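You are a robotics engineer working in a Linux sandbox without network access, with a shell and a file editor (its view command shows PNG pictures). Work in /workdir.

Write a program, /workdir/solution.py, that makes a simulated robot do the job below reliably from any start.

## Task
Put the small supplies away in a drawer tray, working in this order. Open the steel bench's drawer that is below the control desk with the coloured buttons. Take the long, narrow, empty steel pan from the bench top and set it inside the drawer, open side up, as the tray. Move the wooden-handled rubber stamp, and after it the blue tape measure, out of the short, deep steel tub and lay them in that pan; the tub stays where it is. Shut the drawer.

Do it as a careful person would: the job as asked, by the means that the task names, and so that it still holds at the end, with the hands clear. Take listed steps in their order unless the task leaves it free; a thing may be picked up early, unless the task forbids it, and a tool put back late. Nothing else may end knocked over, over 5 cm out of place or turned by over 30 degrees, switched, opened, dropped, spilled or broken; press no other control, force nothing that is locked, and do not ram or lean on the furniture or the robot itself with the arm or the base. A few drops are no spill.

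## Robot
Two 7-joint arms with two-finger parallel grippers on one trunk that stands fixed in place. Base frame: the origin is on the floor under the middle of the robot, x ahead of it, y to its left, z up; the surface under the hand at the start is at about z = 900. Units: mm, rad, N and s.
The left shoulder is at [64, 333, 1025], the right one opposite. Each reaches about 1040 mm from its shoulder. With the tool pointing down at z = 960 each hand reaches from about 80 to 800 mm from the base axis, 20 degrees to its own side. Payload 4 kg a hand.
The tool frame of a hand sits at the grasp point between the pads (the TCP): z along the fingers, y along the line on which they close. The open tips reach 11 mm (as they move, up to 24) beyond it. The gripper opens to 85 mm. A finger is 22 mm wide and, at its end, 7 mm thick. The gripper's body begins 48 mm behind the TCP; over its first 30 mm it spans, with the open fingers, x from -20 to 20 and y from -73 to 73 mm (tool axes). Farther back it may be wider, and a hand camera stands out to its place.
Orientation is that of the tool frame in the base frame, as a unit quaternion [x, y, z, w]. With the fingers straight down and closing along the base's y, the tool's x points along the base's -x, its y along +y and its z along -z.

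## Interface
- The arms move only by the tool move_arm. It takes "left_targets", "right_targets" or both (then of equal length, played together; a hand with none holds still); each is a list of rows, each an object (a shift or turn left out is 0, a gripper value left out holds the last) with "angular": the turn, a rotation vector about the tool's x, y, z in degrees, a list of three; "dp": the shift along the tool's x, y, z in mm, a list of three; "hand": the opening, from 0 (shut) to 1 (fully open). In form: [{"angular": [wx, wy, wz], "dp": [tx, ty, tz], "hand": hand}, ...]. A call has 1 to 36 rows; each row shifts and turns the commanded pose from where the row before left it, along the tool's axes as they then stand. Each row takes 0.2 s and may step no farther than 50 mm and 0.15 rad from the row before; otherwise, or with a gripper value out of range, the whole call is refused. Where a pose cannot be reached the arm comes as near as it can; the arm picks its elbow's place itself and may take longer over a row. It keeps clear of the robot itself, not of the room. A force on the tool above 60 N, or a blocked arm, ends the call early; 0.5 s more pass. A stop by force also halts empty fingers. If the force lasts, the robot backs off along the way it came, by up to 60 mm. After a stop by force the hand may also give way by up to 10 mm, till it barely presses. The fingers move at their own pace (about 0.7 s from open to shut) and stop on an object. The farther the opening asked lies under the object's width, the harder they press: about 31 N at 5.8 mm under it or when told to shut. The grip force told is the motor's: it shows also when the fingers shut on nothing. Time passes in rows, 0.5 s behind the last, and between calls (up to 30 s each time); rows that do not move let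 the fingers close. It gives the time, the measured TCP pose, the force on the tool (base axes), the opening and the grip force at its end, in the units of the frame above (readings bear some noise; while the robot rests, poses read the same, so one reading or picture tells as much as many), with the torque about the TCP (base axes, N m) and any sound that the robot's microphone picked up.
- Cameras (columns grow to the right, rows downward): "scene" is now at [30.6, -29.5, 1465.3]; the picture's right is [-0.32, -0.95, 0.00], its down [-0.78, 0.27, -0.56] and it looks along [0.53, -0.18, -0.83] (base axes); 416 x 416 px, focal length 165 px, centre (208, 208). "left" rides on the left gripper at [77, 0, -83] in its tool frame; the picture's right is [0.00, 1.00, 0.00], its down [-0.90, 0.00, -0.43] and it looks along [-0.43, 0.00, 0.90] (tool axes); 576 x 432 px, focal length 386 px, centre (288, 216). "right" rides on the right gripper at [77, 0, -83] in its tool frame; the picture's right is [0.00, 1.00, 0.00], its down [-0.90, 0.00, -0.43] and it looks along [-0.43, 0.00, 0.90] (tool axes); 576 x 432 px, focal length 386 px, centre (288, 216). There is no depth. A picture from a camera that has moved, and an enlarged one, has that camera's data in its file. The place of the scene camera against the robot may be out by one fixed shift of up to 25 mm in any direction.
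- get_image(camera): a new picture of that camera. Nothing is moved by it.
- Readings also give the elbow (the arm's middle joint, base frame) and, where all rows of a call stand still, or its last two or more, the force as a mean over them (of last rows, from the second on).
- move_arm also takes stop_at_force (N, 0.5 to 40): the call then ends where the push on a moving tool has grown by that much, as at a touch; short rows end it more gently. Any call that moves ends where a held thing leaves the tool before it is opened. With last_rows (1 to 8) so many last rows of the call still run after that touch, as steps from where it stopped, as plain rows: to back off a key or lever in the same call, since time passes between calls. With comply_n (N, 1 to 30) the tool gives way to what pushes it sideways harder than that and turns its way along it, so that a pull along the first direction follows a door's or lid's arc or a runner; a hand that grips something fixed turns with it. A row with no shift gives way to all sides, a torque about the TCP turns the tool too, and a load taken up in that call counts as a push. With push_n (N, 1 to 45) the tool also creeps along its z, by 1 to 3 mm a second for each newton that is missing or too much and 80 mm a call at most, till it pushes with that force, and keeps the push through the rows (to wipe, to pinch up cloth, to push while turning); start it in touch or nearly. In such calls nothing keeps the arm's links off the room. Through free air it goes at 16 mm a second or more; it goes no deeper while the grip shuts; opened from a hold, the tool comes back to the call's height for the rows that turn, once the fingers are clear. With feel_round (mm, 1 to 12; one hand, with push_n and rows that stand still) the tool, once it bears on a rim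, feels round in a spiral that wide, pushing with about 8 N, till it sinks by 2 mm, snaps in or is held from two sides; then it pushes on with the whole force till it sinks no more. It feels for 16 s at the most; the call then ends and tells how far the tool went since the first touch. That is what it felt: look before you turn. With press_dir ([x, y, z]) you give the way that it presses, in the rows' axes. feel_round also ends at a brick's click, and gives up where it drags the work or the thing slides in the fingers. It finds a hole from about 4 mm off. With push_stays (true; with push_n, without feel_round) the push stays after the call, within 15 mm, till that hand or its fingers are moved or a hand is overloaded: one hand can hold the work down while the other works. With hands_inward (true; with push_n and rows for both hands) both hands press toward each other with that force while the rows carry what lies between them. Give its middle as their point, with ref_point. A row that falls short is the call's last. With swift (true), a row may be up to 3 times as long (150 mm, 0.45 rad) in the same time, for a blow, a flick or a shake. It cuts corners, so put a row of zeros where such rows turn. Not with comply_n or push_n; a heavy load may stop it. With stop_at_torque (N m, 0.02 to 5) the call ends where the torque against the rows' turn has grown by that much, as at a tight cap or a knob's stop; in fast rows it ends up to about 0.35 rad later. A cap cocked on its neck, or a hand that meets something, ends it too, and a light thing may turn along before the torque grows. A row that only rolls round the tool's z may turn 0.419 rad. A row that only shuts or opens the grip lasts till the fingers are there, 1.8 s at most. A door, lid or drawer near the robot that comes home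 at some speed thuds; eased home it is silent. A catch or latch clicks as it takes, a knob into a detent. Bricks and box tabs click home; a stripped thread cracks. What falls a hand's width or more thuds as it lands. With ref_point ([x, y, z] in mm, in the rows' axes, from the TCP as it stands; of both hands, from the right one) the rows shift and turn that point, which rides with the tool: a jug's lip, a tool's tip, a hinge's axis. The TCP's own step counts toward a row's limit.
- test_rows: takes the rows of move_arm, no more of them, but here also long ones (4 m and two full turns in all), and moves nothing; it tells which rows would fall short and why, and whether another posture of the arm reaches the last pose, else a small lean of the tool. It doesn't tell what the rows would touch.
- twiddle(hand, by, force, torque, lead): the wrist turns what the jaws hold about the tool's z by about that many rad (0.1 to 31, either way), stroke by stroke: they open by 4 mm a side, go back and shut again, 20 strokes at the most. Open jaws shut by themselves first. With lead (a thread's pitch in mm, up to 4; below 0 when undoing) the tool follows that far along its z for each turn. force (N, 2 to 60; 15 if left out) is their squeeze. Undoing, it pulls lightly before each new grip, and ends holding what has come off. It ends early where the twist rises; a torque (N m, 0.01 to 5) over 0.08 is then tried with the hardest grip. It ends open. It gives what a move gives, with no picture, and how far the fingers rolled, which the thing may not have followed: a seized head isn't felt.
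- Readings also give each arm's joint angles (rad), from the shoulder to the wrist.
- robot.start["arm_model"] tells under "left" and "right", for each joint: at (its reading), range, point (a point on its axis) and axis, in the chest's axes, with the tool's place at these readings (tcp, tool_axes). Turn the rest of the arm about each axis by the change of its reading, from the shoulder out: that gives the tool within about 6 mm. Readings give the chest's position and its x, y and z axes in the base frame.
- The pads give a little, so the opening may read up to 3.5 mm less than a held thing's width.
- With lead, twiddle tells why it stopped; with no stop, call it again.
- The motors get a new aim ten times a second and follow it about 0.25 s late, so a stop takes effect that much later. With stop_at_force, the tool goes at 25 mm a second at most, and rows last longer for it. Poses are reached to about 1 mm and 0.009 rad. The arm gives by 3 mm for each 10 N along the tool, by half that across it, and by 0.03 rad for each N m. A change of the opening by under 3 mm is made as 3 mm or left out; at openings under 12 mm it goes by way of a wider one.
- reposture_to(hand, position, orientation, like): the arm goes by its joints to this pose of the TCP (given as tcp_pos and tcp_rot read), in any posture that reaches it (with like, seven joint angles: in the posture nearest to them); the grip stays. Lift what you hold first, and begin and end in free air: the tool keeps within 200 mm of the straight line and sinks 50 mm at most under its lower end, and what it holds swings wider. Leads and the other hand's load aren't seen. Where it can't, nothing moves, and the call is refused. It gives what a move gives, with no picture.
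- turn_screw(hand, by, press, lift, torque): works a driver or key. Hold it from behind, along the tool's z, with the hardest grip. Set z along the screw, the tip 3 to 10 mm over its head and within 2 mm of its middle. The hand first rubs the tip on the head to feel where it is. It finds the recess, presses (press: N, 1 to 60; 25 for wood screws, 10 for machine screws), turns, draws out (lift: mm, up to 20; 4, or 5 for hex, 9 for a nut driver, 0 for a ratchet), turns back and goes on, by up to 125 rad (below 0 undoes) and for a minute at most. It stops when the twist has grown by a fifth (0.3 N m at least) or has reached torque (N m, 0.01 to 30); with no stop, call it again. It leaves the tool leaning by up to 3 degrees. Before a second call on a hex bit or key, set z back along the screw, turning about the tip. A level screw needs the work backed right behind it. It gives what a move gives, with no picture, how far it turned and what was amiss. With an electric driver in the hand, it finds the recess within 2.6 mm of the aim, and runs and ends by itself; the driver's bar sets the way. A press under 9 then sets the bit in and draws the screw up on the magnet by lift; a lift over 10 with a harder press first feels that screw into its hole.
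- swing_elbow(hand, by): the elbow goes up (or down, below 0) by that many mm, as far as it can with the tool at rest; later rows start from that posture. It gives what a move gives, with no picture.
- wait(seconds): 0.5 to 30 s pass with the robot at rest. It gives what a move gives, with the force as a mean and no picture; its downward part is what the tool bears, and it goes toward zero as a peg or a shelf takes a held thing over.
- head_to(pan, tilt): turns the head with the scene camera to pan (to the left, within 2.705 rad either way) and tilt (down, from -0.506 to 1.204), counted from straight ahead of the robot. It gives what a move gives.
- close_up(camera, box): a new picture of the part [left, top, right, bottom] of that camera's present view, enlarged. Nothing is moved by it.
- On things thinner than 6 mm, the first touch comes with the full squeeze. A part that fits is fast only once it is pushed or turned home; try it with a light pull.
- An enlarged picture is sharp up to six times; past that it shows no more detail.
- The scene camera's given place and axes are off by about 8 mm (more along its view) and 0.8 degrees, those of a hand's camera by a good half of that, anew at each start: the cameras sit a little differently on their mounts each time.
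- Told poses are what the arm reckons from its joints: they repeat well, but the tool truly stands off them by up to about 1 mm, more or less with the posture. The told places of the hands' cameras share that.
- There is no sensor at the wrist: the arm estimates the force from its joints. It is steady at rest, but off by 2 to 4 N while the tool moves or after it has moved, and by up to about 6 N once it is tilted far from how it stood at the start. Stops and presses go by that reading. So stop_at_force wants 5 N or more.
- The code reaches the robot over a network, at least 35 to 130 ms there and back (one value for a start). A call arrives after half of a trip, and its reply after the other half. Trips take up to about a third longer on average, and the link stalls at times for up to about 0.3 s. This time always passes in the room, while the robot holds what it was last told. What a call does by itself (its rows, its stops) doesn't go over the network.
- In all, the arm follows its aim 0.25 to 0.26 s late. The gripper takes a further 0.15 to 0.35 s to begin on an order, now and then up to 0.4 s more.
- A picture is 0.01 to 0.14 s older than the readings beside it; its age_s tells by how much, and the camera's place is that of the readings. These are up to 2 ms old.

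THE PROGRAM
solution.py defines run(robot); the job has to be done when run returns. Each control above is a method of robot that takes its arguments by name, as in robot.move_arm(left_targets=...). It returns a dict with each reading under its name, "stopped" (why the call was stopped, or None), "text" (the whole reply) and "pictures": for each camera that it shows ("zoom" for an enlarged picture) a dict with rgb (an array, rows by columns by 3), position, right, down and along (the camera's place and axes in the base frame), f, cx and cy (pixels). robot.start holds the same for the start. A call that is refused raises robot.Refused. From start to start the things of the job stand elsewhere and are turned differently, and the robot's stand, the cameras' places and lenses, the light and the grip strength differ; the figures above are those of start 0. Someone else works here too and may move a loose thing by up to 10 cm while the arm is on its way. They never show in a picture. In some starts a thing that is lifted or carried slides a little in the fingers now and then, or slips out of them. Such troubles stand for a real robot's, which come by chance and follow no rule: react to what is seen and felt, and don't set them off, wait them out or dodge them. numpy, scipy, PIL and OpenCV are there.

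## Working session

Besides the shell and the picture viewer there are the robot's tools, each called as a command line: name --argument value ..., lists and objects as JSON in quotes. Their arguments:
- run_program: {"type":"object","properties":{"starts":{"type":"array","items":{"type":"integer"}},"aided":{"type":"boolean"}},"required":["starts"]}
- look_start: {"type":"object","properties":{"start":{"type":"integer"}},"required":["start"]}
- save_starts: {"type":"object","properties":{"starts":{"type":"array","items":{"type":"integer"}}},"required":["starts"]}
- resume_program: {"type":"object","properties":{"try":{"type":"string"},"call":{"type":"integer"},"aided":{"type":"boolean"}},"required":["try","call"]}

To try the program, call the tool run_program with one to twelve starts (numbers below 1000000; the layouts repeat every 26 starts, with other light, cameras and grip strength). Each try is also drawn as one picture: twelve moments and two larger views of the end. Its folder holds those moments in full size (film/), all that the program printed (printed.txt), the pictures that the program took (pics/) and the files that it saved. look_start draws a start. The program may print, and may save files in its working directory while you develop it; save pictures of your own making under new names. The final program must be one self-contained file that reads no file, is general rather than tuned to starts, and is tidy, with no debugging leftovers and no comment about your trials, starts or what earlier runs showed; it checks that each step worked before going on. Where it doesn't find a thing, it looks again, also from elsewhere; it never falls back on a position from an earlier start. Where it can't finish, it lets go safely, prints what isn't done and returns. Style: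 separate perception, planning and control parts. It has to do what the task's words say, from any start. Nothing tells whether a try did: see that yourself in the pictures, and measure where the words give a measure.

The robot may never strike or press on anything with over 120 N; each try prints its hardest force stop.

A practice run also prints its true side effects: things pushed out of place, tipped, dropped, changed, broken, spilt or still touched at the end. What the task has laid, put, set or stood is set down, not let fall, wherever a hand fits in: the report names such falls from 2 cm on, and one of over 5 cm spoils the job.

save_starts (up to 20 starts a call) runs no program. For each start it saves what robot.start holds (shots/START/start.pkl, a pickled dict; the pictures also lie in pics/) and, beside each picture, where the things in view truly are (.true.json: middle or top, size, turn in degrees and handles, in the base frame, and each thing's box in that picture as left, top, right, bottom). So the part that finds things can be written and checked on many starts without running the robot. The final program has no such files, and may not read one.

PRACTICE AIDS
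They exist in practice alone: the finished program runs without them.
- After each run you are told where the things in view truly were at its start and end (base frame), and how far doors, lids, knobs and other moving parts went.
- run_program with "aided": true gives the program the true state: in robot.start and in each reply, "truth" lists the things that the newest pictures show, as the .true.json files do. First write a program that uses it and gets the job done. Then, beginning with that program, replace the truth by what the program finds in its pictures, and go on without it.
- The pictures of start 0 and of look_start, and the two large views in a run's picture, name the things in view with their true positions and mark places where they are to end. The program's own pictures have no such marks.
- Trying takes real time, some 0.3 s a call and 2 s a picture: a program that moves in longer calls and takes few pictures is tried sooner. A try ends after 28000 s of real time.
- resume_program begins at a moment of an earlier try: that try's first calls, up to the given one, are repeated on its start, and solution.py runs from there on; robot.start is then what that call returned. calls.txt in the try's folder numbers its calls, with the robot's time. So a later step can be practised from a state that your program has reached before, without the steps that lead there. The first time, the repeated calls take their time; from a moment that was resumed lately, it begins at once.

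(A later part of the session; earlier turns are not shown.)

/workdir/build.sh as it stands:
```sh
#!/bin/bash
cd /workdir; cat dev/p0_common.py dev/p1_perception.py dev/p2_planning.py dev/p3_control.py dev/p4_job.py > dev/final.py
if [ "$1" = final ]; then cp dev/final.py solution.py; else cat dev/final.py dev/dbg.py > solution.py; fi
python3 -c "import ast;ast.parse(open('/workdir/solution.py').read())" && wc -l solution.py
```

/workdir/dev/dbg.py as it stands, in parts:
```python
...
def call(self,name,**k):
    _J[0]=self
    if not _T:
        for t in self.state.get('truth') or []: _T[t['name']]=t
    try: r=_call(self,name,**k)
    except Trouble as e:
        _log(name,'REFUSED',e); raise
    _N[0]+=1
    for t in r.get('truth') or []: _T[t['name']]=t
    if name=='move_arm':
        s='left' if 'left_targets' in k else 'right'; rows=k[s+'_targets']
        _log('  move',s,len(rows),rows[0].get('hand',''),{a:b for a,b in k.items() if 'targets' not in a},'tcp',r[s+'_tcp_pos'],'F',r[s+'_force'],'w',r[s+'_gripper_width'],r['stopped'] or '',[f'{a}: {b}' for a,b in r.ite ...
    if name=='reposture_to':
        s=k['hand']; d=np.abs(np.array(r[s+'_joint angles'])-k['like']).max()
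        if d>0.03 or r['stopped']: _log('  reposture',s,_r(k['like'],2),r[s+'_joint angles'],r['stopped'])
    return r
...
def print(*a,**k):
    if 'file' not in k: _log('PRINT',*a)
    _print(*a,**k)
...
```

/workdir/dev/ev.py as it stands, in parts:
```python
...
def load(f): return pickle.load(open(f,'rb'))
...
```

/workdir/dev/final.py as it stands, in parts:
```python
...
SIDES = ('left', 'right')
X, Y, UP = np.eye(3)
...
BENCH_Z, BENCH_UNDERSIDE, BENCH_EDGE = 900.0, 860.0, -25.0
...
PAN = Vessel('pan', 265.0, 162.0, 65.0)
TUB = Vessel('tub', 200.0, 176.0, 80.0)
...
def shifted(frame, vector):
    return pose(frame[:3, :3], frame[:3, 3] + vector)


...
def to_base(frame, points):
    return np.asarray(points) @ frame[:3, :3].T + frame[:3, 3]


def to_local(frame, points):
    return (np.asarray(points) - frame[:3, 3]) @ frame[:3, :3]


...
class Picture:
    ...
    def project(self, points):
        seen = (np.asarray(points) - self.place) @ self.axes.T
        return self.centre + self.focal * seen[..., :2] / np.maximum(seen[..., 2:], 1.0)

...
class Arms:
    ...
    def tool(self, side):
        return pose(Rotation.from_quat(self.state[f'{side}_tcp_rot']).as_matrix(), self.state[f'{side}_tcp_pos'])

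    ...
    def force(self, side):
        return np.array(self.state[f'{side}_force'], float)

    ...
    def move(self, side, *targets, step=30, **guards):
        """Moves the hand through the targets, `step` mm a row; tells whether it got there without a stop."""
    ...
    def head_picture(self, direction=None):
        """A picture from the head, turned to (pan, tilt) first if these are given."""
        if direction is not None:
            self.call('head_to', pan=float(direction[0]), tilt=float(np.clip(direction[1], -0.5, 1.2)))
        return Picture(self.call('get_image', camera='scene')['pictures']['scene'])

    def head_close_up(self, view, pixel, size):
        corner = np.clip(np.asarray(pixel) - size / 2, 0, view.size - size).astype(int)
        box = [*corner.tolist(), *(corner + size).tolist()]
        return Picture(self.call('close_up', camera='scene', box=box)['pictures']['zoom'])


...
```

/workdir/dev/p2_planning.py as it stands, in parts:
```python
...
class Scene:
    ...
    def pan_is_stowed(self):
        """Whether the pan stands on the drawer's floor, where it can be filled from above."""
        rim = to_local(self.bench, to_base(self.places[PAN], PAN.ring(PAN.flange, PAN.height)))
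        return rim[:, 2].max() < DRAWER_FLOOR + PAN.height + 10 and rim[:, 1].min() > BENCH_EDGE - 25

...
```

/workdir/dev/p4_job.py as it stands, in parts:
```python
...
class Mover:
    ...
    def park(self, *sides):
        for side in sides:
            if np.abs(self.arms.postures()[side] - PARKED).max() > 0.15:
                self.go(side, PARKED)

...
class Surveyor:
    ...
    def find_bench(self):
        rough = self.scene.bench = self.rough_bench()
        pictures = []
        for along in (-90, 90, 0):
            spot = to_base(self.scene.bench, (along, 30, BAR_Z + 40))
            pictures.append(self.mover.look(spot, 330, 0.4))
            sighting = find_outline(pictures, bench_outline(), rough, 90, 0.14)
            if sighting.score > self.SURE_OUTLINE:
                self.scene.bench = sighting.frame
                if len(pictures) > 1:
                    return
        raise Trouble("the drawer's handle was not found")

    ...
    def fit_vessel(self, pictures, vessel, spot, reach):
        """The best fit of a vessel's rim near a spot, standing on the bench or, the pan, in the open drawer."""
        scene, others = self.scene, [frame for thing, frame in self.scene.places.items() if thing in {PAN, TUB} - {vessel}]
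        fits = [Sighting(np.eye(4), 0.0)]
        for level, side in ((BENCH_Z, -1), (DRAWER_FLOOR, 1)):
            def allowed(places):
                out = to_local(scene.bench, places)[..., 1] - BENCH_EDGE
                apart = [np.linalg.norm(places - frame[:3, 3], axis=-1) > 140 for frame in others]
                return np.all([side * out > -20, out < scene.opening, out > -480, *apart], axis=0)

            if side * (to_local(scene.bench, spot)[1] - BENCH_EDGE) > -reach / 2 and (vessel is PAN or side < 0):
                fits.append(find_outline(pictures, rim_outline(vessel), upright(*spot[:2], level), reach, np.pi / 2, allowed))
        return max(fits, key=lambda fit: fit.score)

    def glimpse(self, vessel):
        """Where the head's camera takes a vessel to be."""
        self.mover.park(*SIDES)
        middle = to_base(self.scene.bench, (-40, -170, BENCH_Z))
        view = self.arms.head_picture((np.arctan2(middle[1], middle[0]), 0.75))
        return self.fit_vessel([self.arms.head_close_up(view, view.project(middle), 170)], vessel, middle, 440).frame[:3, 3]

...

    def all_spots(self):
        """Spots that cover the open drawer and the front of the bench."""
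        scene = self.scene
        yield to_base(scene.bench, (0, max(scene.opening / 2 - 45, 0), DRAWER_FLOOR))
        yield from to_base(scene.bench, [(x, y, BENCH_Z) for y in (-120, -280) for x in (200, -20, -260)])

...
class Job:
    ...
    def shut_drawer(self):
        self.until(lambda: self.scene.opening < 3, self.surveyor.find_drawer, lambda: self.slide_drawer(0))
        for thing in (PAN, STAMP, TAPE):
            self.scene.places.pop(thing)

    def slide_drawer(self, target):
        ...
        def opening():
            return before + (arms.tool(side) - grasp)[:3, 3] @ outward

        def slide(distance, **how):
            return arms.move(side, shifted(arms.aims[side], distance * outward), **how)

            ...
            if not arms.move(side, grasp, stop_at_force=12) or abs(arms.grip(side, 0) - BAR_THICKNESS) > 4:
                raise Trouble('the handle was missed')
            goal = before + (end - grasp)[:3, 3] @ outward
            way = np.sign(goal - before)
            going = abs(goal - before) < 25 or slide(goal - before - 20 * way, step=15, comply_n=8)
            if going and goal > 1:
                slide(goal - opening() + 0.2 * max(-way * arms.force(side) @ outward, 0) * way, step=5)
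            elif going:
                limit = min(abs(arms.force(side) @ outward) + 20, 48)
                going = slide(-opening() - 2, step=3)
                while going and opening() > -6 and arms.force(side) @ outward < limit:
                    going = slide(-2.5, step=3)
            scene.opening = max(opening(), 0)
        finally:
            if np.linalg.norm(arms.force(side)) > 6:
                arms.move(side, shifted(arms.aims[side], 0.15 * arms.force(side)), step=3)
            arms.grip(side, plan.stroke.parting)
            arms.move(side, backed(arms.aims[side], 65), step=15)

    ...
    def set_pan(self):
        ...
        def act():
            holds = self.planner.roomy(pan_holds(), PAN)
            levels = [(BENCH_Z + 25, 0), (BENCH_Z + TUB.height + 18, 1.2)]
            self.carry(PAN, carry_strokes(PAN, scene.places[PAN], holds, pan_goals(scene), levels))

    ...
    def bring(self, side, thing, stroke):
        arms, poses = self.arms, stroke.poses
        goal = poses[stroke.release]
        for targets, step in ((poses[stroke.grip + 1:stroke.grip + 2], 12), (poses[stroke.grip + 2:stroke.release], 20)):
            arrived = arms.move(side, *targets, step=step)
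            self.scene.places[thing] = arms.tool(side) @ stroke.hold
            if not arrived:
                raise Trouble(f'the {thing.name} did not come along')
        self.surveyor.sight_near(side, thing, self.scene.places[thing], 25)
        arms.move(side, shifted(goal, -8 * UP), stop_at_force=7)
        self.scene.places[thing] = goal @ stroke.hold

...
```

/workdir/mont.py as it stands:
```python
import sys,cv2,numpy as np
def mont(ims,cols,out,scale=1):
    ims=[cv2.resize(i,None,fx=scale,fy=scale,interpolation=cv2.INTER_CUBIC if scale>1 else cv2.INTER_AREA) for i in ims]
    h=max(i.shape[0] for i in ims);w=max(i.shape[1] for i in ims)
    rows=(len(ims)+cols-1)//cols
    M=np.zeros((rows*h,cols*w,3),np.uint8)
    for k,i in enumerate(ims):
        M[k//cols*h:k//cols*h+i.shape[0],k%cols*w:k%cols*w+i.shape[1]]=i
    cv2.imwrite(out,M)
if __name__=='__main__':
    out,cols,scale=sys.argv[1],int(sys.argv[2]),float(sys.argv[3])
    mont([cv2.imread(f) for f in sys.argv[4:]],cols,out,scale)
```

View /workdir/runs/011_start1/film.png

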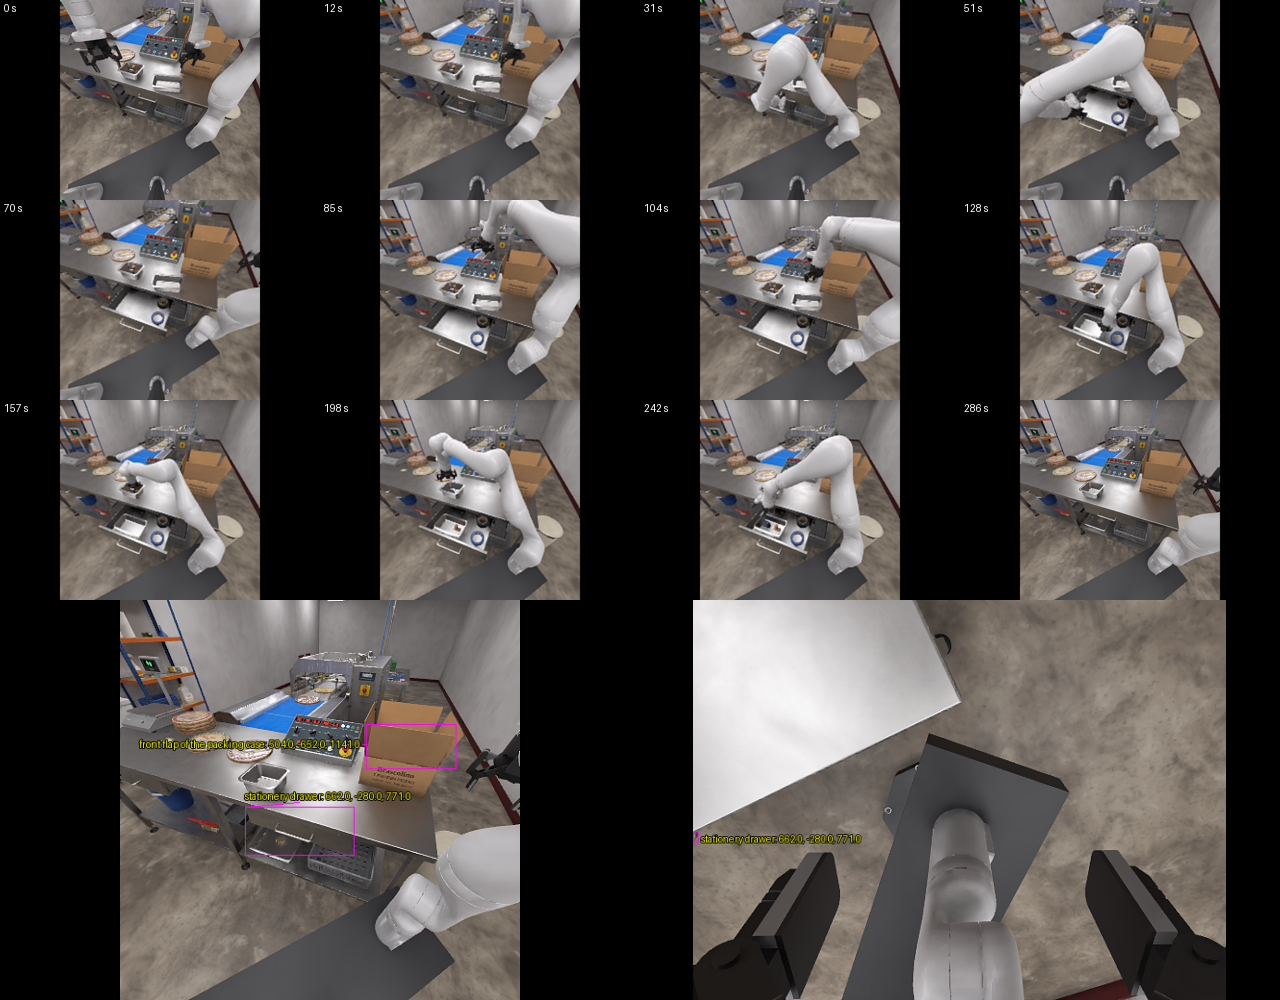

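```bash
cd /workdir
python3 mont.py v/a.png 3 1 runs/011_start1/p1[1234].jpg runs/011_start1/p19.jpg runs/011_start1/p26.jpg; python3 - <<'E'
import pickle
for n in (12,13,14):
    d=pickle.load(open(f'/workdir/runs/011_start1/p{n}.pkl','rb')); print(d['truth']['small steel pan'], d['state']['right_ft_torque'],d['state']['right_grasp_force'])
E
```

```text
{'name': 'small steel pan', 'centre': [500.0, -340.0, 932.0], 'size': [265.0, 162.0, 65.0], 'yaw': -122.0, 'tilt': 0, 'foot_top_z': [900.0, 965.0]} [0.1, 0.26, -0.07] 0.0
{'name': 'small steel pan', 'centre': [513.0, -12.0, 926.0], 'size': [265.0, 162.0, 65.0], 'yaw': -136.0, 'tilt': 8, 'foot_top_z': [872.0, 980.0]} [-0.28, 0.51, -0.14] 31.5
{'name': 'small steel pan', 'centre': [513.0, -9.0, 768.0], 'size': [265.0, 162.0, 65.0], 'yaw': -136.0, 'tilt': 0, 'foot_top_z': [735.0, 800.0]} [0.1, 0.17, -0.26] 0.1
```

View /workdir/v/a.png

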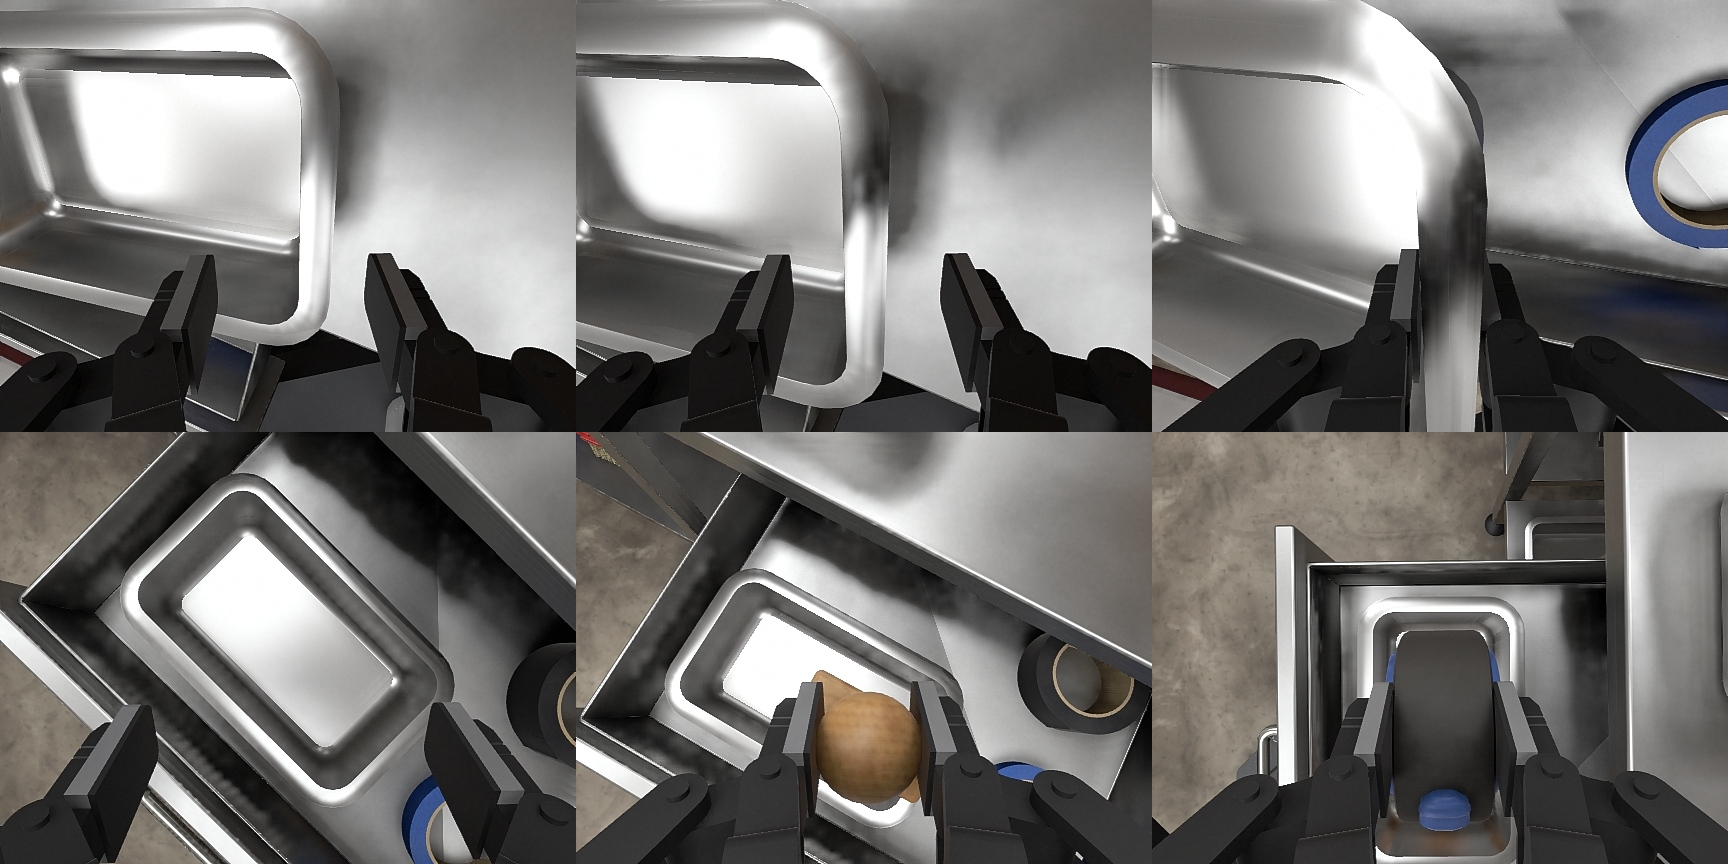

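```bash
cd /workdir && cat > ed.py <<'E'
def sub(f,a,b):
    f='/workdir/dev/'+f; s=open(f).read(); assert s.count(a)==1,(f,s.count(a),a); open(f,'w').write(s.replace(a,b))
def cut(f,a,b,new):
    f='/workdir/dev/'+f; s=open(f).read(); i=s.index(a); j=len(s) if b is None else s.index(b,i); open(f,'w').write(s[:i]+new+s[j:])
E
python3 - <<'E'
from ed import *
sub('dbg.py',"d>0.03","d>0.22")
sub('dbg.py',"r['stopped'] or ''","(r['stopped'] or '')[:90]")
f='p4_job.py'
cut(f,"    def glimpse(self","    def all_spots",'''    def glimpse(self, *vessels):
        """Notes where the head's camera takes these vessels to be."""
        self.mover.park(*SIDES)
        middle = to_base(self.scene.bench, (-40, -170, BENCH_Z))
        view = self.arms.head_picture((np.arctan2(middle[1], middle[0]), 0.75))
        picture = self.arms.head_close_up(view, view.project(middle), 170)
        for vessel in vessels:
            self.scene.places[vessel] = self.fit_vessel([picture], vessel, middle, 440).frame

    def likely_spots(self, vessel):
        yield self.scene.places[vessel][:3, 3]
        self.glimpse(vessel)
        yield self.scene.places.pop(vessel)[:3, 3]
        yield from self.all_spots()

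''')
sub(f,"""        pictures = []
        for along in (-90, 90, 0):""","""        self.glimpse(TUB, PAN)
        pictures = []
        for along in (-90, 90, 0):""")
sub(f,"""                going = slide(-opening() - 2, step=3)
                while going and opening() > -6 and arms.force(side) @ outward < limit:
                    going = slide(-2.5, step=3)
""","""                going = slide(8 - opening(), step=4) and slide(-9, step=1)
                while going and opening() > -6 and arms.force(side) @ outward < limit:
                    going = slide(-4, step=1)
""")
sub(f,"limit = min(abs(arms.force(side) @ outward) + 20, 48)","limit = min(abs(arms.force(side) @ outward) + 14, 48)")
sub(f,"self.scene.opening < 3","self.scene.opening < 6")
sub(f,"BENCH_Z + 25, 0","BENCH_Z + 35, 0")
sub(f,"""        arms.move(side, shifted(goal, -8 * UP), stop_at_force=7)
""","""        for force in (7, 12):
            if arms.tool(side)[2, 3] > goal[2, 3] + 4:
                arms.move(side, shifted(goal, -8 * UP), stop_at_force=force)
""")
sub('p2_planning.py',"""        rim = to_local(self.bench, to_base(self.places[PAN]""","""        rim = to_local(self.bench, to_base(self.places[PAN]""")
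sub(f,"""            if side * (to_local(scene.bench, spot)[1] - BENCH_EDGE) > -reach / 2 and (vessel is PAN or side < 0):""","""            if side * (to_local(scene.bench, spot)[1] - BENCH_EDGE) > -reach / 2 and (
                    side < 0 or vessel is PAN and scene.opening > 100):""")
E
./build.sh
```

```text
1725 solution.py
```

run_program --starts '[0,5,20,3]' --aided true

```text
start 0: the program ran to its end; ended at 279 s after 138 calls; force stops 0; side effects: none; picture: runs/012_start0/film.png
truly, at the start (base frame, mm): stationery drawer middle [733.0, -280.0, 771.0], slid to 0.0 (shut 0.0, open 380.0); small steel pan middle [605.0, -406.0, 932.0], turned 62.0 degrees; rubber stamp middle [873.0, -138.0, 943.0], turned -135.0 degrees; small pan top [605.0, -406.0, 904.0], turned 62.0 degrees; tape measure middle [824.0, -88.0, 937.0], turned -135.0 degrees; front flap of the packing case middle [575.0, -652.0, 1141.0], turned to 100.0 degrees (shut 0.0, open 125.0); left flap of the packing case middle [811.0, -652.0, 1137.0], turned to 100.0 degrees (shut 0.0, open 125.0); packing case middle [693.0, -771.0, 980.0], turned -135.0 degrees
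truly, at the end (base frame, mm): stationery drawer middle [733.0, -280.0, 771.0], slid to -0.0 (shut 0.0, open 380.0); small steel pan middle [838.0, -278.0, 767.0], turned 45.0 degrees; rubber stamp middle [874.0, -239.0, 778.0], turned -133.0 degrees; tape measure middle [801.0, -314.0, 772.0], turned -135.0 degrees; front flap of the packing case middle [575.0, -652.0, 1141.0], turned to 100.0 degrees (shut 0.0, open 125.0)
truly, parts that move: stationery drawer slides from 0 (shut) to 380 (open) mm: 0 at the start, 0 to 335.5 on the way, -0 at the end; front flap of the packing case turns from 0 (shut) to 125 (open) degrees: 100 at the start, 100 to 100 on the way, 100 at the end; left flap of the packing case turns from 0 (shut) to 125 (open) degrees: 100 at the start, 100 to 100 on the way, 100 at the end; right flap of the packing case turns from 0 (shut) to 125 (open) degrees: 100 at the start, 100 to 100 on the way, 100 at the end; emergency stop slides from 0 (shut) to 9 (open) mm: 0 at the start, 0 to 0 on the way, 0 at the end; count zero button slides from 0 (shut) to 5 (open) mm: -0 at the start, -0 to -0 on the way, -0 at the end; reset button slides from 0 (shut) to 5 (open) mm: -0 at the start, -0 to -0 on the way, -0 at the end; stop button slides from 0 (shut) to 5 (open) mm: -0 at the start, -0 to -0 on the way, -0 at the end
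wall 436s cpu 30s pics 28

start 5: the program ran to its end; ended at 135 s after 72 calls; force stops 0; side effects: none; picture: runs/012_start5/film.png
truly, at the start (base frame, mm): stationery drawer middle [627.0, -245.0, 771.0], slid to 0.0 (shut 0.0, open 380.0); small steel pan middle [687.0, -361.0, 932.0], turned -64.0 degrees; rubber stamp middle [767.0, -103.0, 943.0], turned -135.0 degrees; small pan top [687.0, -361.0, 904.0], turned -64.0 degrees; tape measure middle [718.0, -53.0, 937.0], turned -135.0 degrees; front flap of the packing case middle [469.0, -617.0, 1141.0], turned to 100.0 degrees (shut 0.0, open 125.0)
truly, at the end (base frame, mm): stationery drawer middle [464.0, -83.0, 771.0], slid to 229.4 (shut 0.0, open 380.0); small steel pan middle [744.0, -343.0, 933.0], turned -64.0 degrees; inside of the stationery drawer top [506.0, -124.0, 735.0], turned -135.0 degrees; rubber stamp middle [767.0, -103.0, 943.0], turned -135.0 degrees; small pan top [744.0, -343.0, 904.0], turned -64.0 degrees; tape measure middle [718.0, -53.0, 937.0], turned -135.0 degrees; front flap of the packing case middle [469.0, -617.0, 1141.0], turned to 100.0 degrees (shut 0.0, open 125.0); right flap of the packing case middle [469.0, -854.0, 1137.0], turned to 100.0 degrees (shut 0.0, open 125.0)
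truly, parts that move: stationery drawer slides from 0 (shut) to 380 (open) mm: 0 at the start, 0 to 229.4 on the way, 229.4 at the end; front flap of the packing case turns from 0 (shut) to 125 (open) degrees: 100 at the start, 100 to 100 on the way, 100 at the end; right flap of the packing case turns from 0 (shut) to 125 (open) degrees: 100 at the start, 100 to 100 on the way, 100 at the end; reset button slides from 0 (shut) to 5 (open) mm: -0 at the start, -0 to -0 on the way, -0 at the end; jog button slides from 0 (shut) to 5 (open) mm: -0 at the start, -0 to -0 on the way, -0 at the end; count zero button slides from 0 (shut) to 5 (open) mm: -0 at the start, -0 to -0 on the way, -0 at the end; emergency stop slides from 0 (shut) to 9 (open) mm: 0 at the start, 0 to 0 on the way, 0 at the end; left flap of the packing case turns from 0 (shut) to 125 (open) degrees: 100 at the start, 100 to 100 on the way, 100 at the end
Trying again, as the pan is not where it was.
Trying again, as it is out of reach or hemmed in.
Trying again, as it is out of reach or hemmed in.
Trying again, as it is out of reach or hemmed in.
Trying again, as it is out of reach or hemmed in.
Trying again, as it is out of reach or hemmed in.
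Stopped, as it is out of reach or hemmed in. Not done: set the pan in the drawer, lay the stamp in the pan, lay the tape measure in the pan, shut the drawer.
wall 224s cpu 22s pics 17

start 20: the program ran to its end; ended at 300 s after 150 calls; force stops 0; side effects: none; picture: runs/012_start20/film.png
truly, at the start (base frame, mm): stationery drawer middle [810.0, 132.0, 771.0], slid to 0.0 (shut 0.0, open 380.0); small steel pan middle [834.0, 64.0, 932.0], turned -28.0 degrees; rubber stamp middle [668.0, 273.0, 943.0], turned -45.0 degrees; small pan top [834.0, 64.0, 904.0], turned -28.0 degrees; tape measure middle [619.0, 223.0, 937.0], turned -45.0 degrees; scrap tub middle [643.0, 248.0, 940.0], turned -45.0 degrees
truly, at the end (base frame, mm): stationery drawer middle [810.0, 132.0, 771.0], slid to -0.0 (shut 0.0, open 380.0); small steel pan middle [812.0, 234.0, 767.0], turned -45.0 degrees; rubber stamp middle [775.0, 270.0, 778.0], turned -45.0 degrees; tape measure middle [849.0, 196.0, 772.0], turned -91.0 degrees
truly, parts that move: stationery drawer slides from 0 (shut) to 380 (open) mm: 0 at the start, 0 to 336.3 on the way, -0 at the end; front flap of the packing case turns from 0 (shut) to 125 (open) degrees: 100 at the start, 100 to 100 on the way, 100 at the end; left flap of the packing case turns from 0 (shut) to 125 (open) degrees: 100 at the start, 100 to 100 on the way, 100 at the end; stop button slides from 0 (shut) to 5 (open) mm: -0 at the start, -0 to -0 on the way, -0 at the end; speed dial turns from 0 (shut) to 100 (open) degrees: 50 at the start, 50 to 50 on the way, 50 at the end; reset button slides from 0 (shut) to 5 (open) mm: -0 at the start, -0 to -0 on the way, -0 at the end; pitch dial turns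 from 0 (shut) to 100 (open) degrees: 100 at the start, 100 to 100 on the way, 100 at the end; jog button slides from 0 (shut) to 5 (open) mm: -0 at the start, -0 to -0 on the way, -0 at the end
Trying again, as the pan is not where it was.
wall 485s cpu 33s pics 32

start 3: the program ran to its end; ended at 277 s after 134 calls; force stops 0; side effects: none; picture: runs/012_start3/film.png
truly, at the start (base frame, mm): stationery drawer middle [662.0, -280.0, 771.0], slid to 0.0 (shut 0.0, open 380.0); small steel pan middle [458.0, -386.0, 932.0], turned -139.0 degrees; rubber stamp middle [803.0, -138.0, 943.0], turned -135.0 degrees; small pan top [458.0, -386.0, 904.0], turned -139.0 degrees; tape measure middle [753.0, -88.0, 937.0], turned -135.0 degrees; front flap of the packing case middle [504.0, -652.0, 1141.0], turned to 100.0 degrees (shut 0.0, open 125.0); scrap tub middle [778.0, -113.0, 940.0], turned -135.0 degrees
truly, at the end (base frame, mm): stationery drawer middle [662.0, -280.0, 771.0], slid to 0.0 (shut 0.0, open 380.0); small steel pan middle [715.0, -209.0, 767.0], turned -135.0 degrees; rubber stamp middle [751.0, -172.0, 778.0], turned -135.0 degrees; tape measure middle [679.0, -244.0, 772.0], turned -135.0 degrees; front flap of the packing case middle [504.0, -652.0, 1141.0], turned to 100.0 degrees (shut 0.0, open 125.0)
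truly, parts that move: stationery drawer slides from 0 (shut) to 380 (open) mm: 0 at the start, 0 to 279.9 on the way, 0 at the end; front flap of the packing case turns from 0 (shut) to 125 (open) degrees: 100 at the start, 100 to 100 on the way, 100 at the end; left flap of the packing case turns from 0 (shut) to 125 (open) degrees: 100 at the start, 100 to 100 on the way, 100 at the end; reset button slides from 0 (shut) to 5 (open) mm: -0 at the start, -0 to -0 on the way, -0 at the end; jog button slides from 0 (shut) to 5 (open) mm: -0 at the start, -0 to -0 on the way, -0 at the end; stop button slides from 0 (shut) to 5 (open) mm: -0 at the start, -0 to -0 on the way, -0 at the end; emergency stop slides from 0 (shut) to 9 (open) mm: 0 at the start, 0 to 0 on the way, 0 at the end; start button slides from 0 (shut) to 5 (open) mm: -0 at the start, -0 to -0 on the way, -0 at the end
wall 447s cpu 33s pics 28
```

```bash
cd /workdir; cat > lg.sh <<'E'
#!/bin/bash
# compact view of a log: lg.sh run [from-pattern]
grep -v -e 'plans None' -e ' route ' -e 'move [a-z]* 1 [01]\.[1-9]' -e 'move [a-z]* 1 1.0' $1/log.txt | sed -e "s/stopped in row/STOP/; s/ (\(left\|right\) hand)//; s/the force on the tool changed by as much.*/force/; s/'stop_at_force'/sf/; s/{} //; s/\[\(-\?[0-9.]*, \)\{6\}-\?[0-9.]*\] //; s/np.float64//" | cut -c1-${2:-170}
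E
chmod +x lg.sh; ./lg.sh runs/012_start5 | sed -n 1,40p; echo; ./lg.sh runs/012_start20 | sed -n 16,200p
```

```text
[  24.4 #13] desk 2 ([418.0, -122.3], (44.8))
[  25.8 #16] outline tub [4] score 0.51 [710.3, -88.1, 900.0]  1.8s
[  25.8 #16] outline pan [4] score 0.45 [645.7, -373.3, 900.0] err [-41.3, -12.3, 0.5] yaw -3.2 tilt 0/0 2.2s
[  33.8 #19] outline bench [5] score 0.75 [486.9, -109.6, 0.0] err [-3.3, 3.9] yaw 1.14 now 0.0 0.6s
[  40.6 #23] outline bench [5, 6] score 0.74 [490.9, -111.8, 0.0] err [-2.1, -0.5] yaw 0.02 now 0.0 0.7s
[  40.6 #23] plans drawer 360 28 right cost 1.42 (0.18) grip [489.0, -110.0, 793.0] tilt 41 w 12.0 end [328.0, 51.0, 793.0] gap 11.2 0.7s
[  58.0 #31]   move right 3  {sf: 12} tcp [489.0, -109.9, 792.5] F [-0.1, -0.1, 0.6] w 34.4  
[  59.2 #32]   move right 1 0.0 tcp [489.4, -110.3, 793.0] F [1.0, -1.7, 1.8] w 11.5  
[  62.6 #33]   move right 14  {'comply_n': 8} tcp [347.9, 31.0, 793.1] F [10.4, -8.5, 3.3] w 11.5  
[  64.6 #34]   move right 7  tcp [327.0, 51.8, 793.1] F [10.7, -12.6, 1.7] w 11.5  
[  65.4 #35]   move right 1  tcp [327.0, 51.8, 793.2] F [9.6, -9.2, 1.2] w 11.5  
[  68.6 #37]   move right 5  tcp [290.1, 87.8, 843.0] F [0.0, 0.0, -2.5] w 32.6  
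[  76.2 #42] outline handle [7] score 0.64 [330.5, 50.9, 0.0] err [-0.5, -1.2] yaw 0.31 now 229.4 0.1s
[  76.2 #42] outline roll [7] score 0.89 [332.7, -177.9, 735.0]  0.1s
[  76.2 #42] outline roll [7] score 0.15 [532.6, 78.9, 735.0]  0.1s
[  81.8 #45] outline tub [8] score 0.92 [740.7, -78.4, 900.0] err [-1.3, -0.4, 0.0] yaw 0.1 tilt 0/0 0.9s
[  88.5 #48] outline pan [9] score 0.88 [684.9, -360.1, 900.0] err [-2.1, 0.9, 0.5] yaw -0.1 tilt 0/0 1.1s
[  88.5 #48] plans pan 240 3 right cost 7.99 (2.97) grip [634.0, -256.0, 937.0] tilt 23 w 13.0 end [407.0, -97.0, 772.0] gap 5.9 0.5s
[  98.9 #54] outline pan [10] score 0.22 [682.8, -356.3, 900.0] err [-61.2, -13.3, -0.5] yaw -0.3 tilt 0/0 0.2s
[ 101.9 #56]   move right 8  tcp [642.5, -219.9, 1062.6] F [-0.1, -1.3, -1.1] w 32.9  ['right hand out of reach, approached as far as the arm can: row 4 (row 4: joint 6 a
[ 101.9 #56] PRINT Trying again, as the pan is not where it was.
[ 113.0 #62] outline pan [11] score 0.92 [742.4, -341.5, 900.0] err [-1.6, 1.5, -0.5] yaw 0.2 tilt 0/0 1.2s
[ 113.0 #62] plans pan 240 NONE 0.4s
[ 113.0 #62] PRINT Trying again, as it is out of reach or hemmed in.
[ 119.0 #65] outline pan [12] score 0.87 [742.1, -342.2, 900.0] err [-1.9, 0.8, -0.5] yaw 0.2 tilt 0/0 1.1s
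[ 119.0 #65] plans pan 240 NONE 0.4s
[ 119.0 #65] PRINT Trying again, as it is out of reach or hemmed in.
[ 119.0 #66] outline pan [13] score 0.87 [742.4, -342.3, 900.0] err [-1.6, 0.7, -0.5] yaw 0.3 tilt 0/0 1.1s
[ 119.0 #66] plans pan 240 NONE 0.4s
[ 119.0 #66] PRINT Trying again, as it is out of reach or hemmed in.
[ 119.0 #67] outline pan [14] score 0.88 [742.5, -342.4, 900.0] err [-1.5, 0.6, -0.5] yaw 0.3 tilt 0/0 1.1s
[ 119.0 #67] plans pan 240 NONE 0.4s
[ 119.0 #67] PRINT Trying again, as it is out of reach or hemmed in.
[ 119.0 #68] outline pan [15] score 0.87 [742.1, -342.4, 900.0] err [-1.9, 0.6, -0.5] yaw 0.2 tilt 0/0 1.1s
[ 119.0 #68] plans pan 240 NONE 0.4s
[ 119.0 #68] PRINT Trying again, as it is out of reach or hemmed in.
[ 119.0 #69] outline pan [16] score 0.86 [742.4, -342.3, 900.0] err [-1.6, 0.7, -0.5] yaw 0.3 tilt 0/0 1.2s
[ 119.0 #69] PRINT Stopped, as it is out of reach or hemmed in. Not done: set the pan in the drawer, lay the stamp in the pan, lay the tape measure in the pan, shut the d

[  65.9 #36] outline roll [8] score 0.93 [664.7, -239.2, 735.0]  0.1s
[  65.9 #36] outline roll [8] score 0.92 [769.9, -120.6, 735.0]  0.1s
[  76.3 #41] outline tub [9] score 0.92 [642.5, 248.1, 900.0] err [-0.5, 0.1, 0.0] yaw -0.2 tilt 0/0 0.8s
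[  79.4 #43] outline pan [10] score 0.83 [833.8, 64.1, 900.0] err [-0.2, 0.1, 0.5] yaw -0.0 tilt 0/0 1.1s
[  79.4 #43] plans pan 864 12 left cost 3.62 (2.20) grip [803.0, 7.0, 937.0] tilt 34 w 13.0 end [528.0, -52.0, 772.0] gap 5.2 0.4s
[  85.2 #47] outline pan [11] score 0.51 [815.8, 46.1, 900.0] err [-36.2, 30.1, -0.5] yaw -4.0 tilt 0/0 0.2s
[  89.0 #49]   move left 8  tcp [747.6, 4.8, 1108.7] F [-0.9, 2.3, 0.8] w 33.3  
[  89.0 #49] PRINT Trying again, as the pan is not where it was.
[  92.9 #52] outline pan [12] score 0.87 [855.6, 5.0, 900.0] err [-0.4, -0.0, -0.5] yaw -0.3 tilt 0/0 1.1s
[  92.9 #52] plans pan 1296 6 right cost 4.65 (2.21) grip [826.0, -52.0, 937.0] tilt 34 w 13.0 end [528.0, -52.0, 772.0] gap 5.2 0.9s
[ 112.0 #61] outline pan [13] score 0.77 [853.2, 2.7, 900.0] err [-2.8, -2.3, -0.5] yaw -0.6 tilt 0/0 0.2s
[ 115.3 #62]   move right 2  {sf: 9} tcp [795.7, -53.6, 982.6] F [2.8, 1.5, 1.0] w 50.1  
[ 115.3 #63] outline pan [14] score 0.76 [854.5, 2.6, 900.0] err [-1.5, -2.4, -0.5] yaw -0.5 tilt 0/0 0.2s
[ 118.3 #64]   move right 2  {sf: 9} tcp [826.2, -52.5, 936.5] F [3.5, 0.2, 0.0] w 50.1  
[ 119.9 #65]   move right 1 0.0 tcp [826.1, -53.0, 936.3] F [2.9, -0.1, -0.1] w 14.0  
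[ 121.2 #66]   move right 3  tcp [825.4, -52.4, 970.3] F [3.5, 0.2, -2.3] w 14.0  
[ 124.7 #67]   move right 15  tcp [527.7, -52.4, 971.4] F [3.2, 0.5, -4.3] w 14.3  
[ 124.7 #68] outline pan [15] score 0.23 [597.3, -31.1, 934.9] err [25.3, -28.1, 3.4] yaw -3.2 tilt 0/3 0.3s
[ 133.9 #69]   move right 7  {sf: 7} tcp [528.2, -52.0, 773.9] F [2.2, 0.7, -2.9] w 14.0 STOP 7: force
[ 137.2 #71]   move right 7  tcp [504.6, -44.9, 862.4] F [2.5, 0.7, 0.5] w 32.8  
[ 145.5 #76] outline pan [16] score 0.97 [573.1, -5.5, 735.0] err [-0.9, -2.5, -0.5] yaw -0.1 tilt 0/0 1.1s
[ 161.6 #83] outline tub [17] score 0.92 [642.8, 248.1, 900.0] err [-0.2, 0.1, 0.0] yaw -0.3 tilt 0/0 0.8s
[ 161.6 #83] find stamp [17] score 0.69 [666.8, 272.1, 942.5] err [-1.2, -0.9, -0.5] yaw 0.8 tilt 0/0 0.5s
[ 165.2 #85] find stamp [17, 18] score 0.71 [667.8, 272.1, 942.5] err [-0.2, -0.9, -0.5] yaw -0.0 tilt 0/0 0.9s
[ 165.2 #85] plans stamp 7542 20 left cost 0.85 (0.38) grip [668.0, 272.0, 968.0] tilt 14 w 31.0 end [536.0, 31.0, 803.0] gap 17.4 0.9s
[ 173.6 #90] follow stamp [19] score 0.71 [0.0, 0.0, 0.0] err [-0.2, -0.9, -0.5] yaw -0.0 tilt 0/0
[ 175.9 #91]   move left 2  {sf: 9} tcp [658.3, 262.6, 1021.2] F [-0.3, 1.1, 3.2] w 46.8  
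[ 175.9 #92] follow stamp [20] score 0.70 [0.0, -1.0, 0.0] err [-0.2, -1.9, -0.5] yaw -0.0 tilt 0/0
[ 178.7 #93]   move left 2  {sf: 9} tcp [667.6, 272.5, 967.7] F [-0.4, -0.2, 1.1] w 46.8  
[ 180.6 #94]   move left 1 0.0 tcp [667.4, 272.2, 968.4] F [0.3, 0.2, 1.6] w 31.1  
[ 182.8 #95]   move left 8  tcp [667.9, 272.0, 1054.2] F [0.5, 0.7, 1.8] w 31.1  
[ 186.3 #96]   move left 15  tcp [536.3, 31.0, 1053.8] F [-0.2, 2.1, 0.3] w 31.1  
[ 186.3 #97] follow stamp [21] score 0.76 [0.0, -3.0, 0.0] err [-0.7, -4.0, 0.3] yaw -0.2 tilt 0/0
[ 197.4 #98]   move left 9  {sf: 7} tcp [536.3, 31.0, 803.1] F [-0.1, 1.0, 1.6] w 31.1 STOP 9: force
[ 200.7 #100]   move left 7  tcp [528.7, 23.6, 896.6] F [-0.2, 1.0, -0.7] w 47.3  
[ 204.1 #103] outline pan [22] score 0.89 [573.4, -4.0, 735.0] err [-0.6, -1.0, -0.5] yaw 0.0 tilt 0/0 1.1s
[ 204.1 #103] find stamp [22] score 0.71 [537.4, 30.0, 777.5] err [0.4, -2.0, -0.5] yaw 0.8 tilt 0/0 0.4s
[ 207.3 #105] find stamp [22, 23] score 0.71 [537.4, 30.0, 777.5] err [0.4, -2.0, -0.5] yaw 0.0 tilt 0/0 0.9s
[ 211.0 #107] outline tub [24] score 0.89 [642.9, 247.3, 900.0] err [-0.1, -0.7, 0.0] yaw 0.0 tilt 0/0 0.8s
[ 211.0 #107] find tape measure [24] score 0.66 [618.9, 221.8, 937.0] err [-0.1, -1.2, 0.0] yaw -0.0 tilt 0/1 0.5s
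[ 214.2 #109] find tape measure [24, 25] score 0.67 [618.4, 222.3, 937.0] err [-0.6, -0.7, 0.0] yaw 1.0 tilt 0/1 0.9s
[ 214.2 #109] plans tape measure 1674 20 left cost 2.33 (1.50) grip [619.0, 222.0, 948.0] tilt 14 w 68.0 end [610.0, -41.0, 783.0] gap 7.1 2.4s
[ 219.3 #112] follow tape measure [26] score 0.59 [-0.5, -0.5, 0.0] err [-1.1, -1.2, 0.0] yaw -0.4 tilt 0/1
[ 221.6 #113]   move left 2  {sf: 9} tcp [609.2, 212.0, 1001.5] F [-0.3, 0.4, 2.3] w 85.1  
[ 221.6 #114] follow tape measure [27] score 0.54 [-0.5, 1.0, 0.0] err [-1.1, 0.3, 0.0] yaw 1.0 tilt 0/1
[ 224.4 #115]   move left 2  {sf: 9} tcp [618.5, 222.0, 947.6] F [0.7, 1.2, 0.9] w 85.1  
[ 226.4 #116]   move left 1 0.0 tcp [618.1, 221.8, 948.1] F [0.0, 1.1, 1.3] w 71.7  
[ 228.5 #117]   move left 8  tcp [618.6, 222.6, 1034.3] F [0.1, 0.9, -1.7] w 71.7  
[ 232.1 #118]   move left 15  tcp [610.9, -41.3, 1033.3] F [0.1, 0.7, -2.0] w 71.7  
[ 232.1 #119] follow tape measure [28] score 0.66 [0.5, 0.5, 0.0] err [0.4, 0.7, -0.7] yaw 1.1 tilt 0/0
[ 243.3 #120]   move left 9  {sf: 7} tcp [611.3, -42.2, 783.0] F [-1.1, 1.0, -1.4] w 71.7 STOP 9: force
[ 246.4 #122]   move left 7  tcp [598.8, -41.0, 877.0] F [0.4, 1.1, -0.1] w 84.3  
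[ 248.4 #124] outline pan [29] score 0.96 [573.5, -3.4, 735.0] err [-0.5, -0.4, 0.5] yaw -0.1 tilt 0/0 1.1s
[ 248.4 #124] find tape measure [29] score 0.73 [611.0, -41.4, 772.0] err [-1.0, 0.6, 0.0] yaw 0.2 tilt 0/1 0.5s
[ 251.4 #126] find tape measure [29, 30] score 0.74 [611.5, -41.9, 772.0] err [-0.5, 0.1, 0.0] yaw 0.2 tilt 0/1 0.9s
[ 251.4 #126] plans drawer 360 14 left cost 1.39 (0.70) grip [436.0, -244.0, 793.0] tilt 45 w 12.0 end [675.0, -6.0, 793.0] gap 10.2 0.4s
[ 263.1 #131]   move left 3  {sf: 12} tcp [435.6, -243.6, 792.3] F [-2.5, 2.1, 2.6] w 33.9  
[ 264.5 #132]   move left 1 0.0 tcp [436.9, -242.8, 793.9] F [0.4, 3.3, 4.5] w 11.5  
[ 269.4 #133]   move left 22  {'comply_n': 8} tcp [651.6, -27.5, 793.7] F [-9.0, -3.9, 4.6] w 11.5  
[ 271.2 #134]   move left 6  tcp [666.8, -12.3, 793.6] F [-12.0, -3.5, 5.1] w 11.5  
[ 273.5 #135]   move left 9  tcp [673.2, -6.1, 793.7] F [-12.0, -4.3, 4.4] w 11.5  
[ 275.1 #136]   move left 5  tcp [674.9, -4.4, 793.7] F [-13.9, -5.3, 4.8] w 11.5  
[ 276.6 #137]   move left 5  tcp [674.9, -4.4, 793.7] F [-19.2, -6.3, 5.8] w 11.5  
[ 278.2 #138]   move left 5  tcp [675.0, -4.3, 793.6] F [-23.2, -8.3, 6.3] w 11.5  
[ 279.8 #139]   move left 5  tcp [675.6, -4.1, 793.0] F [-25.7, -10.7, 4.6] w 11.5  
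[ 280.7 #140]   move left 2  tcp [675.7, -4.1, 792.9] F [-18.3, -11.8, 1.9] w 11.5  
[ 283.8 #142]   move left 5  tcp [643.9, 1.4, 840.1] F [-0.5, 1.0, 2.6] w 32.5  
[ 292.4 #147] outline handle [31] score 0.76 [677.5, -1.0, 0.0] err [0.3, -2.5] yaw -0.74 now -0.0 0.1s
```

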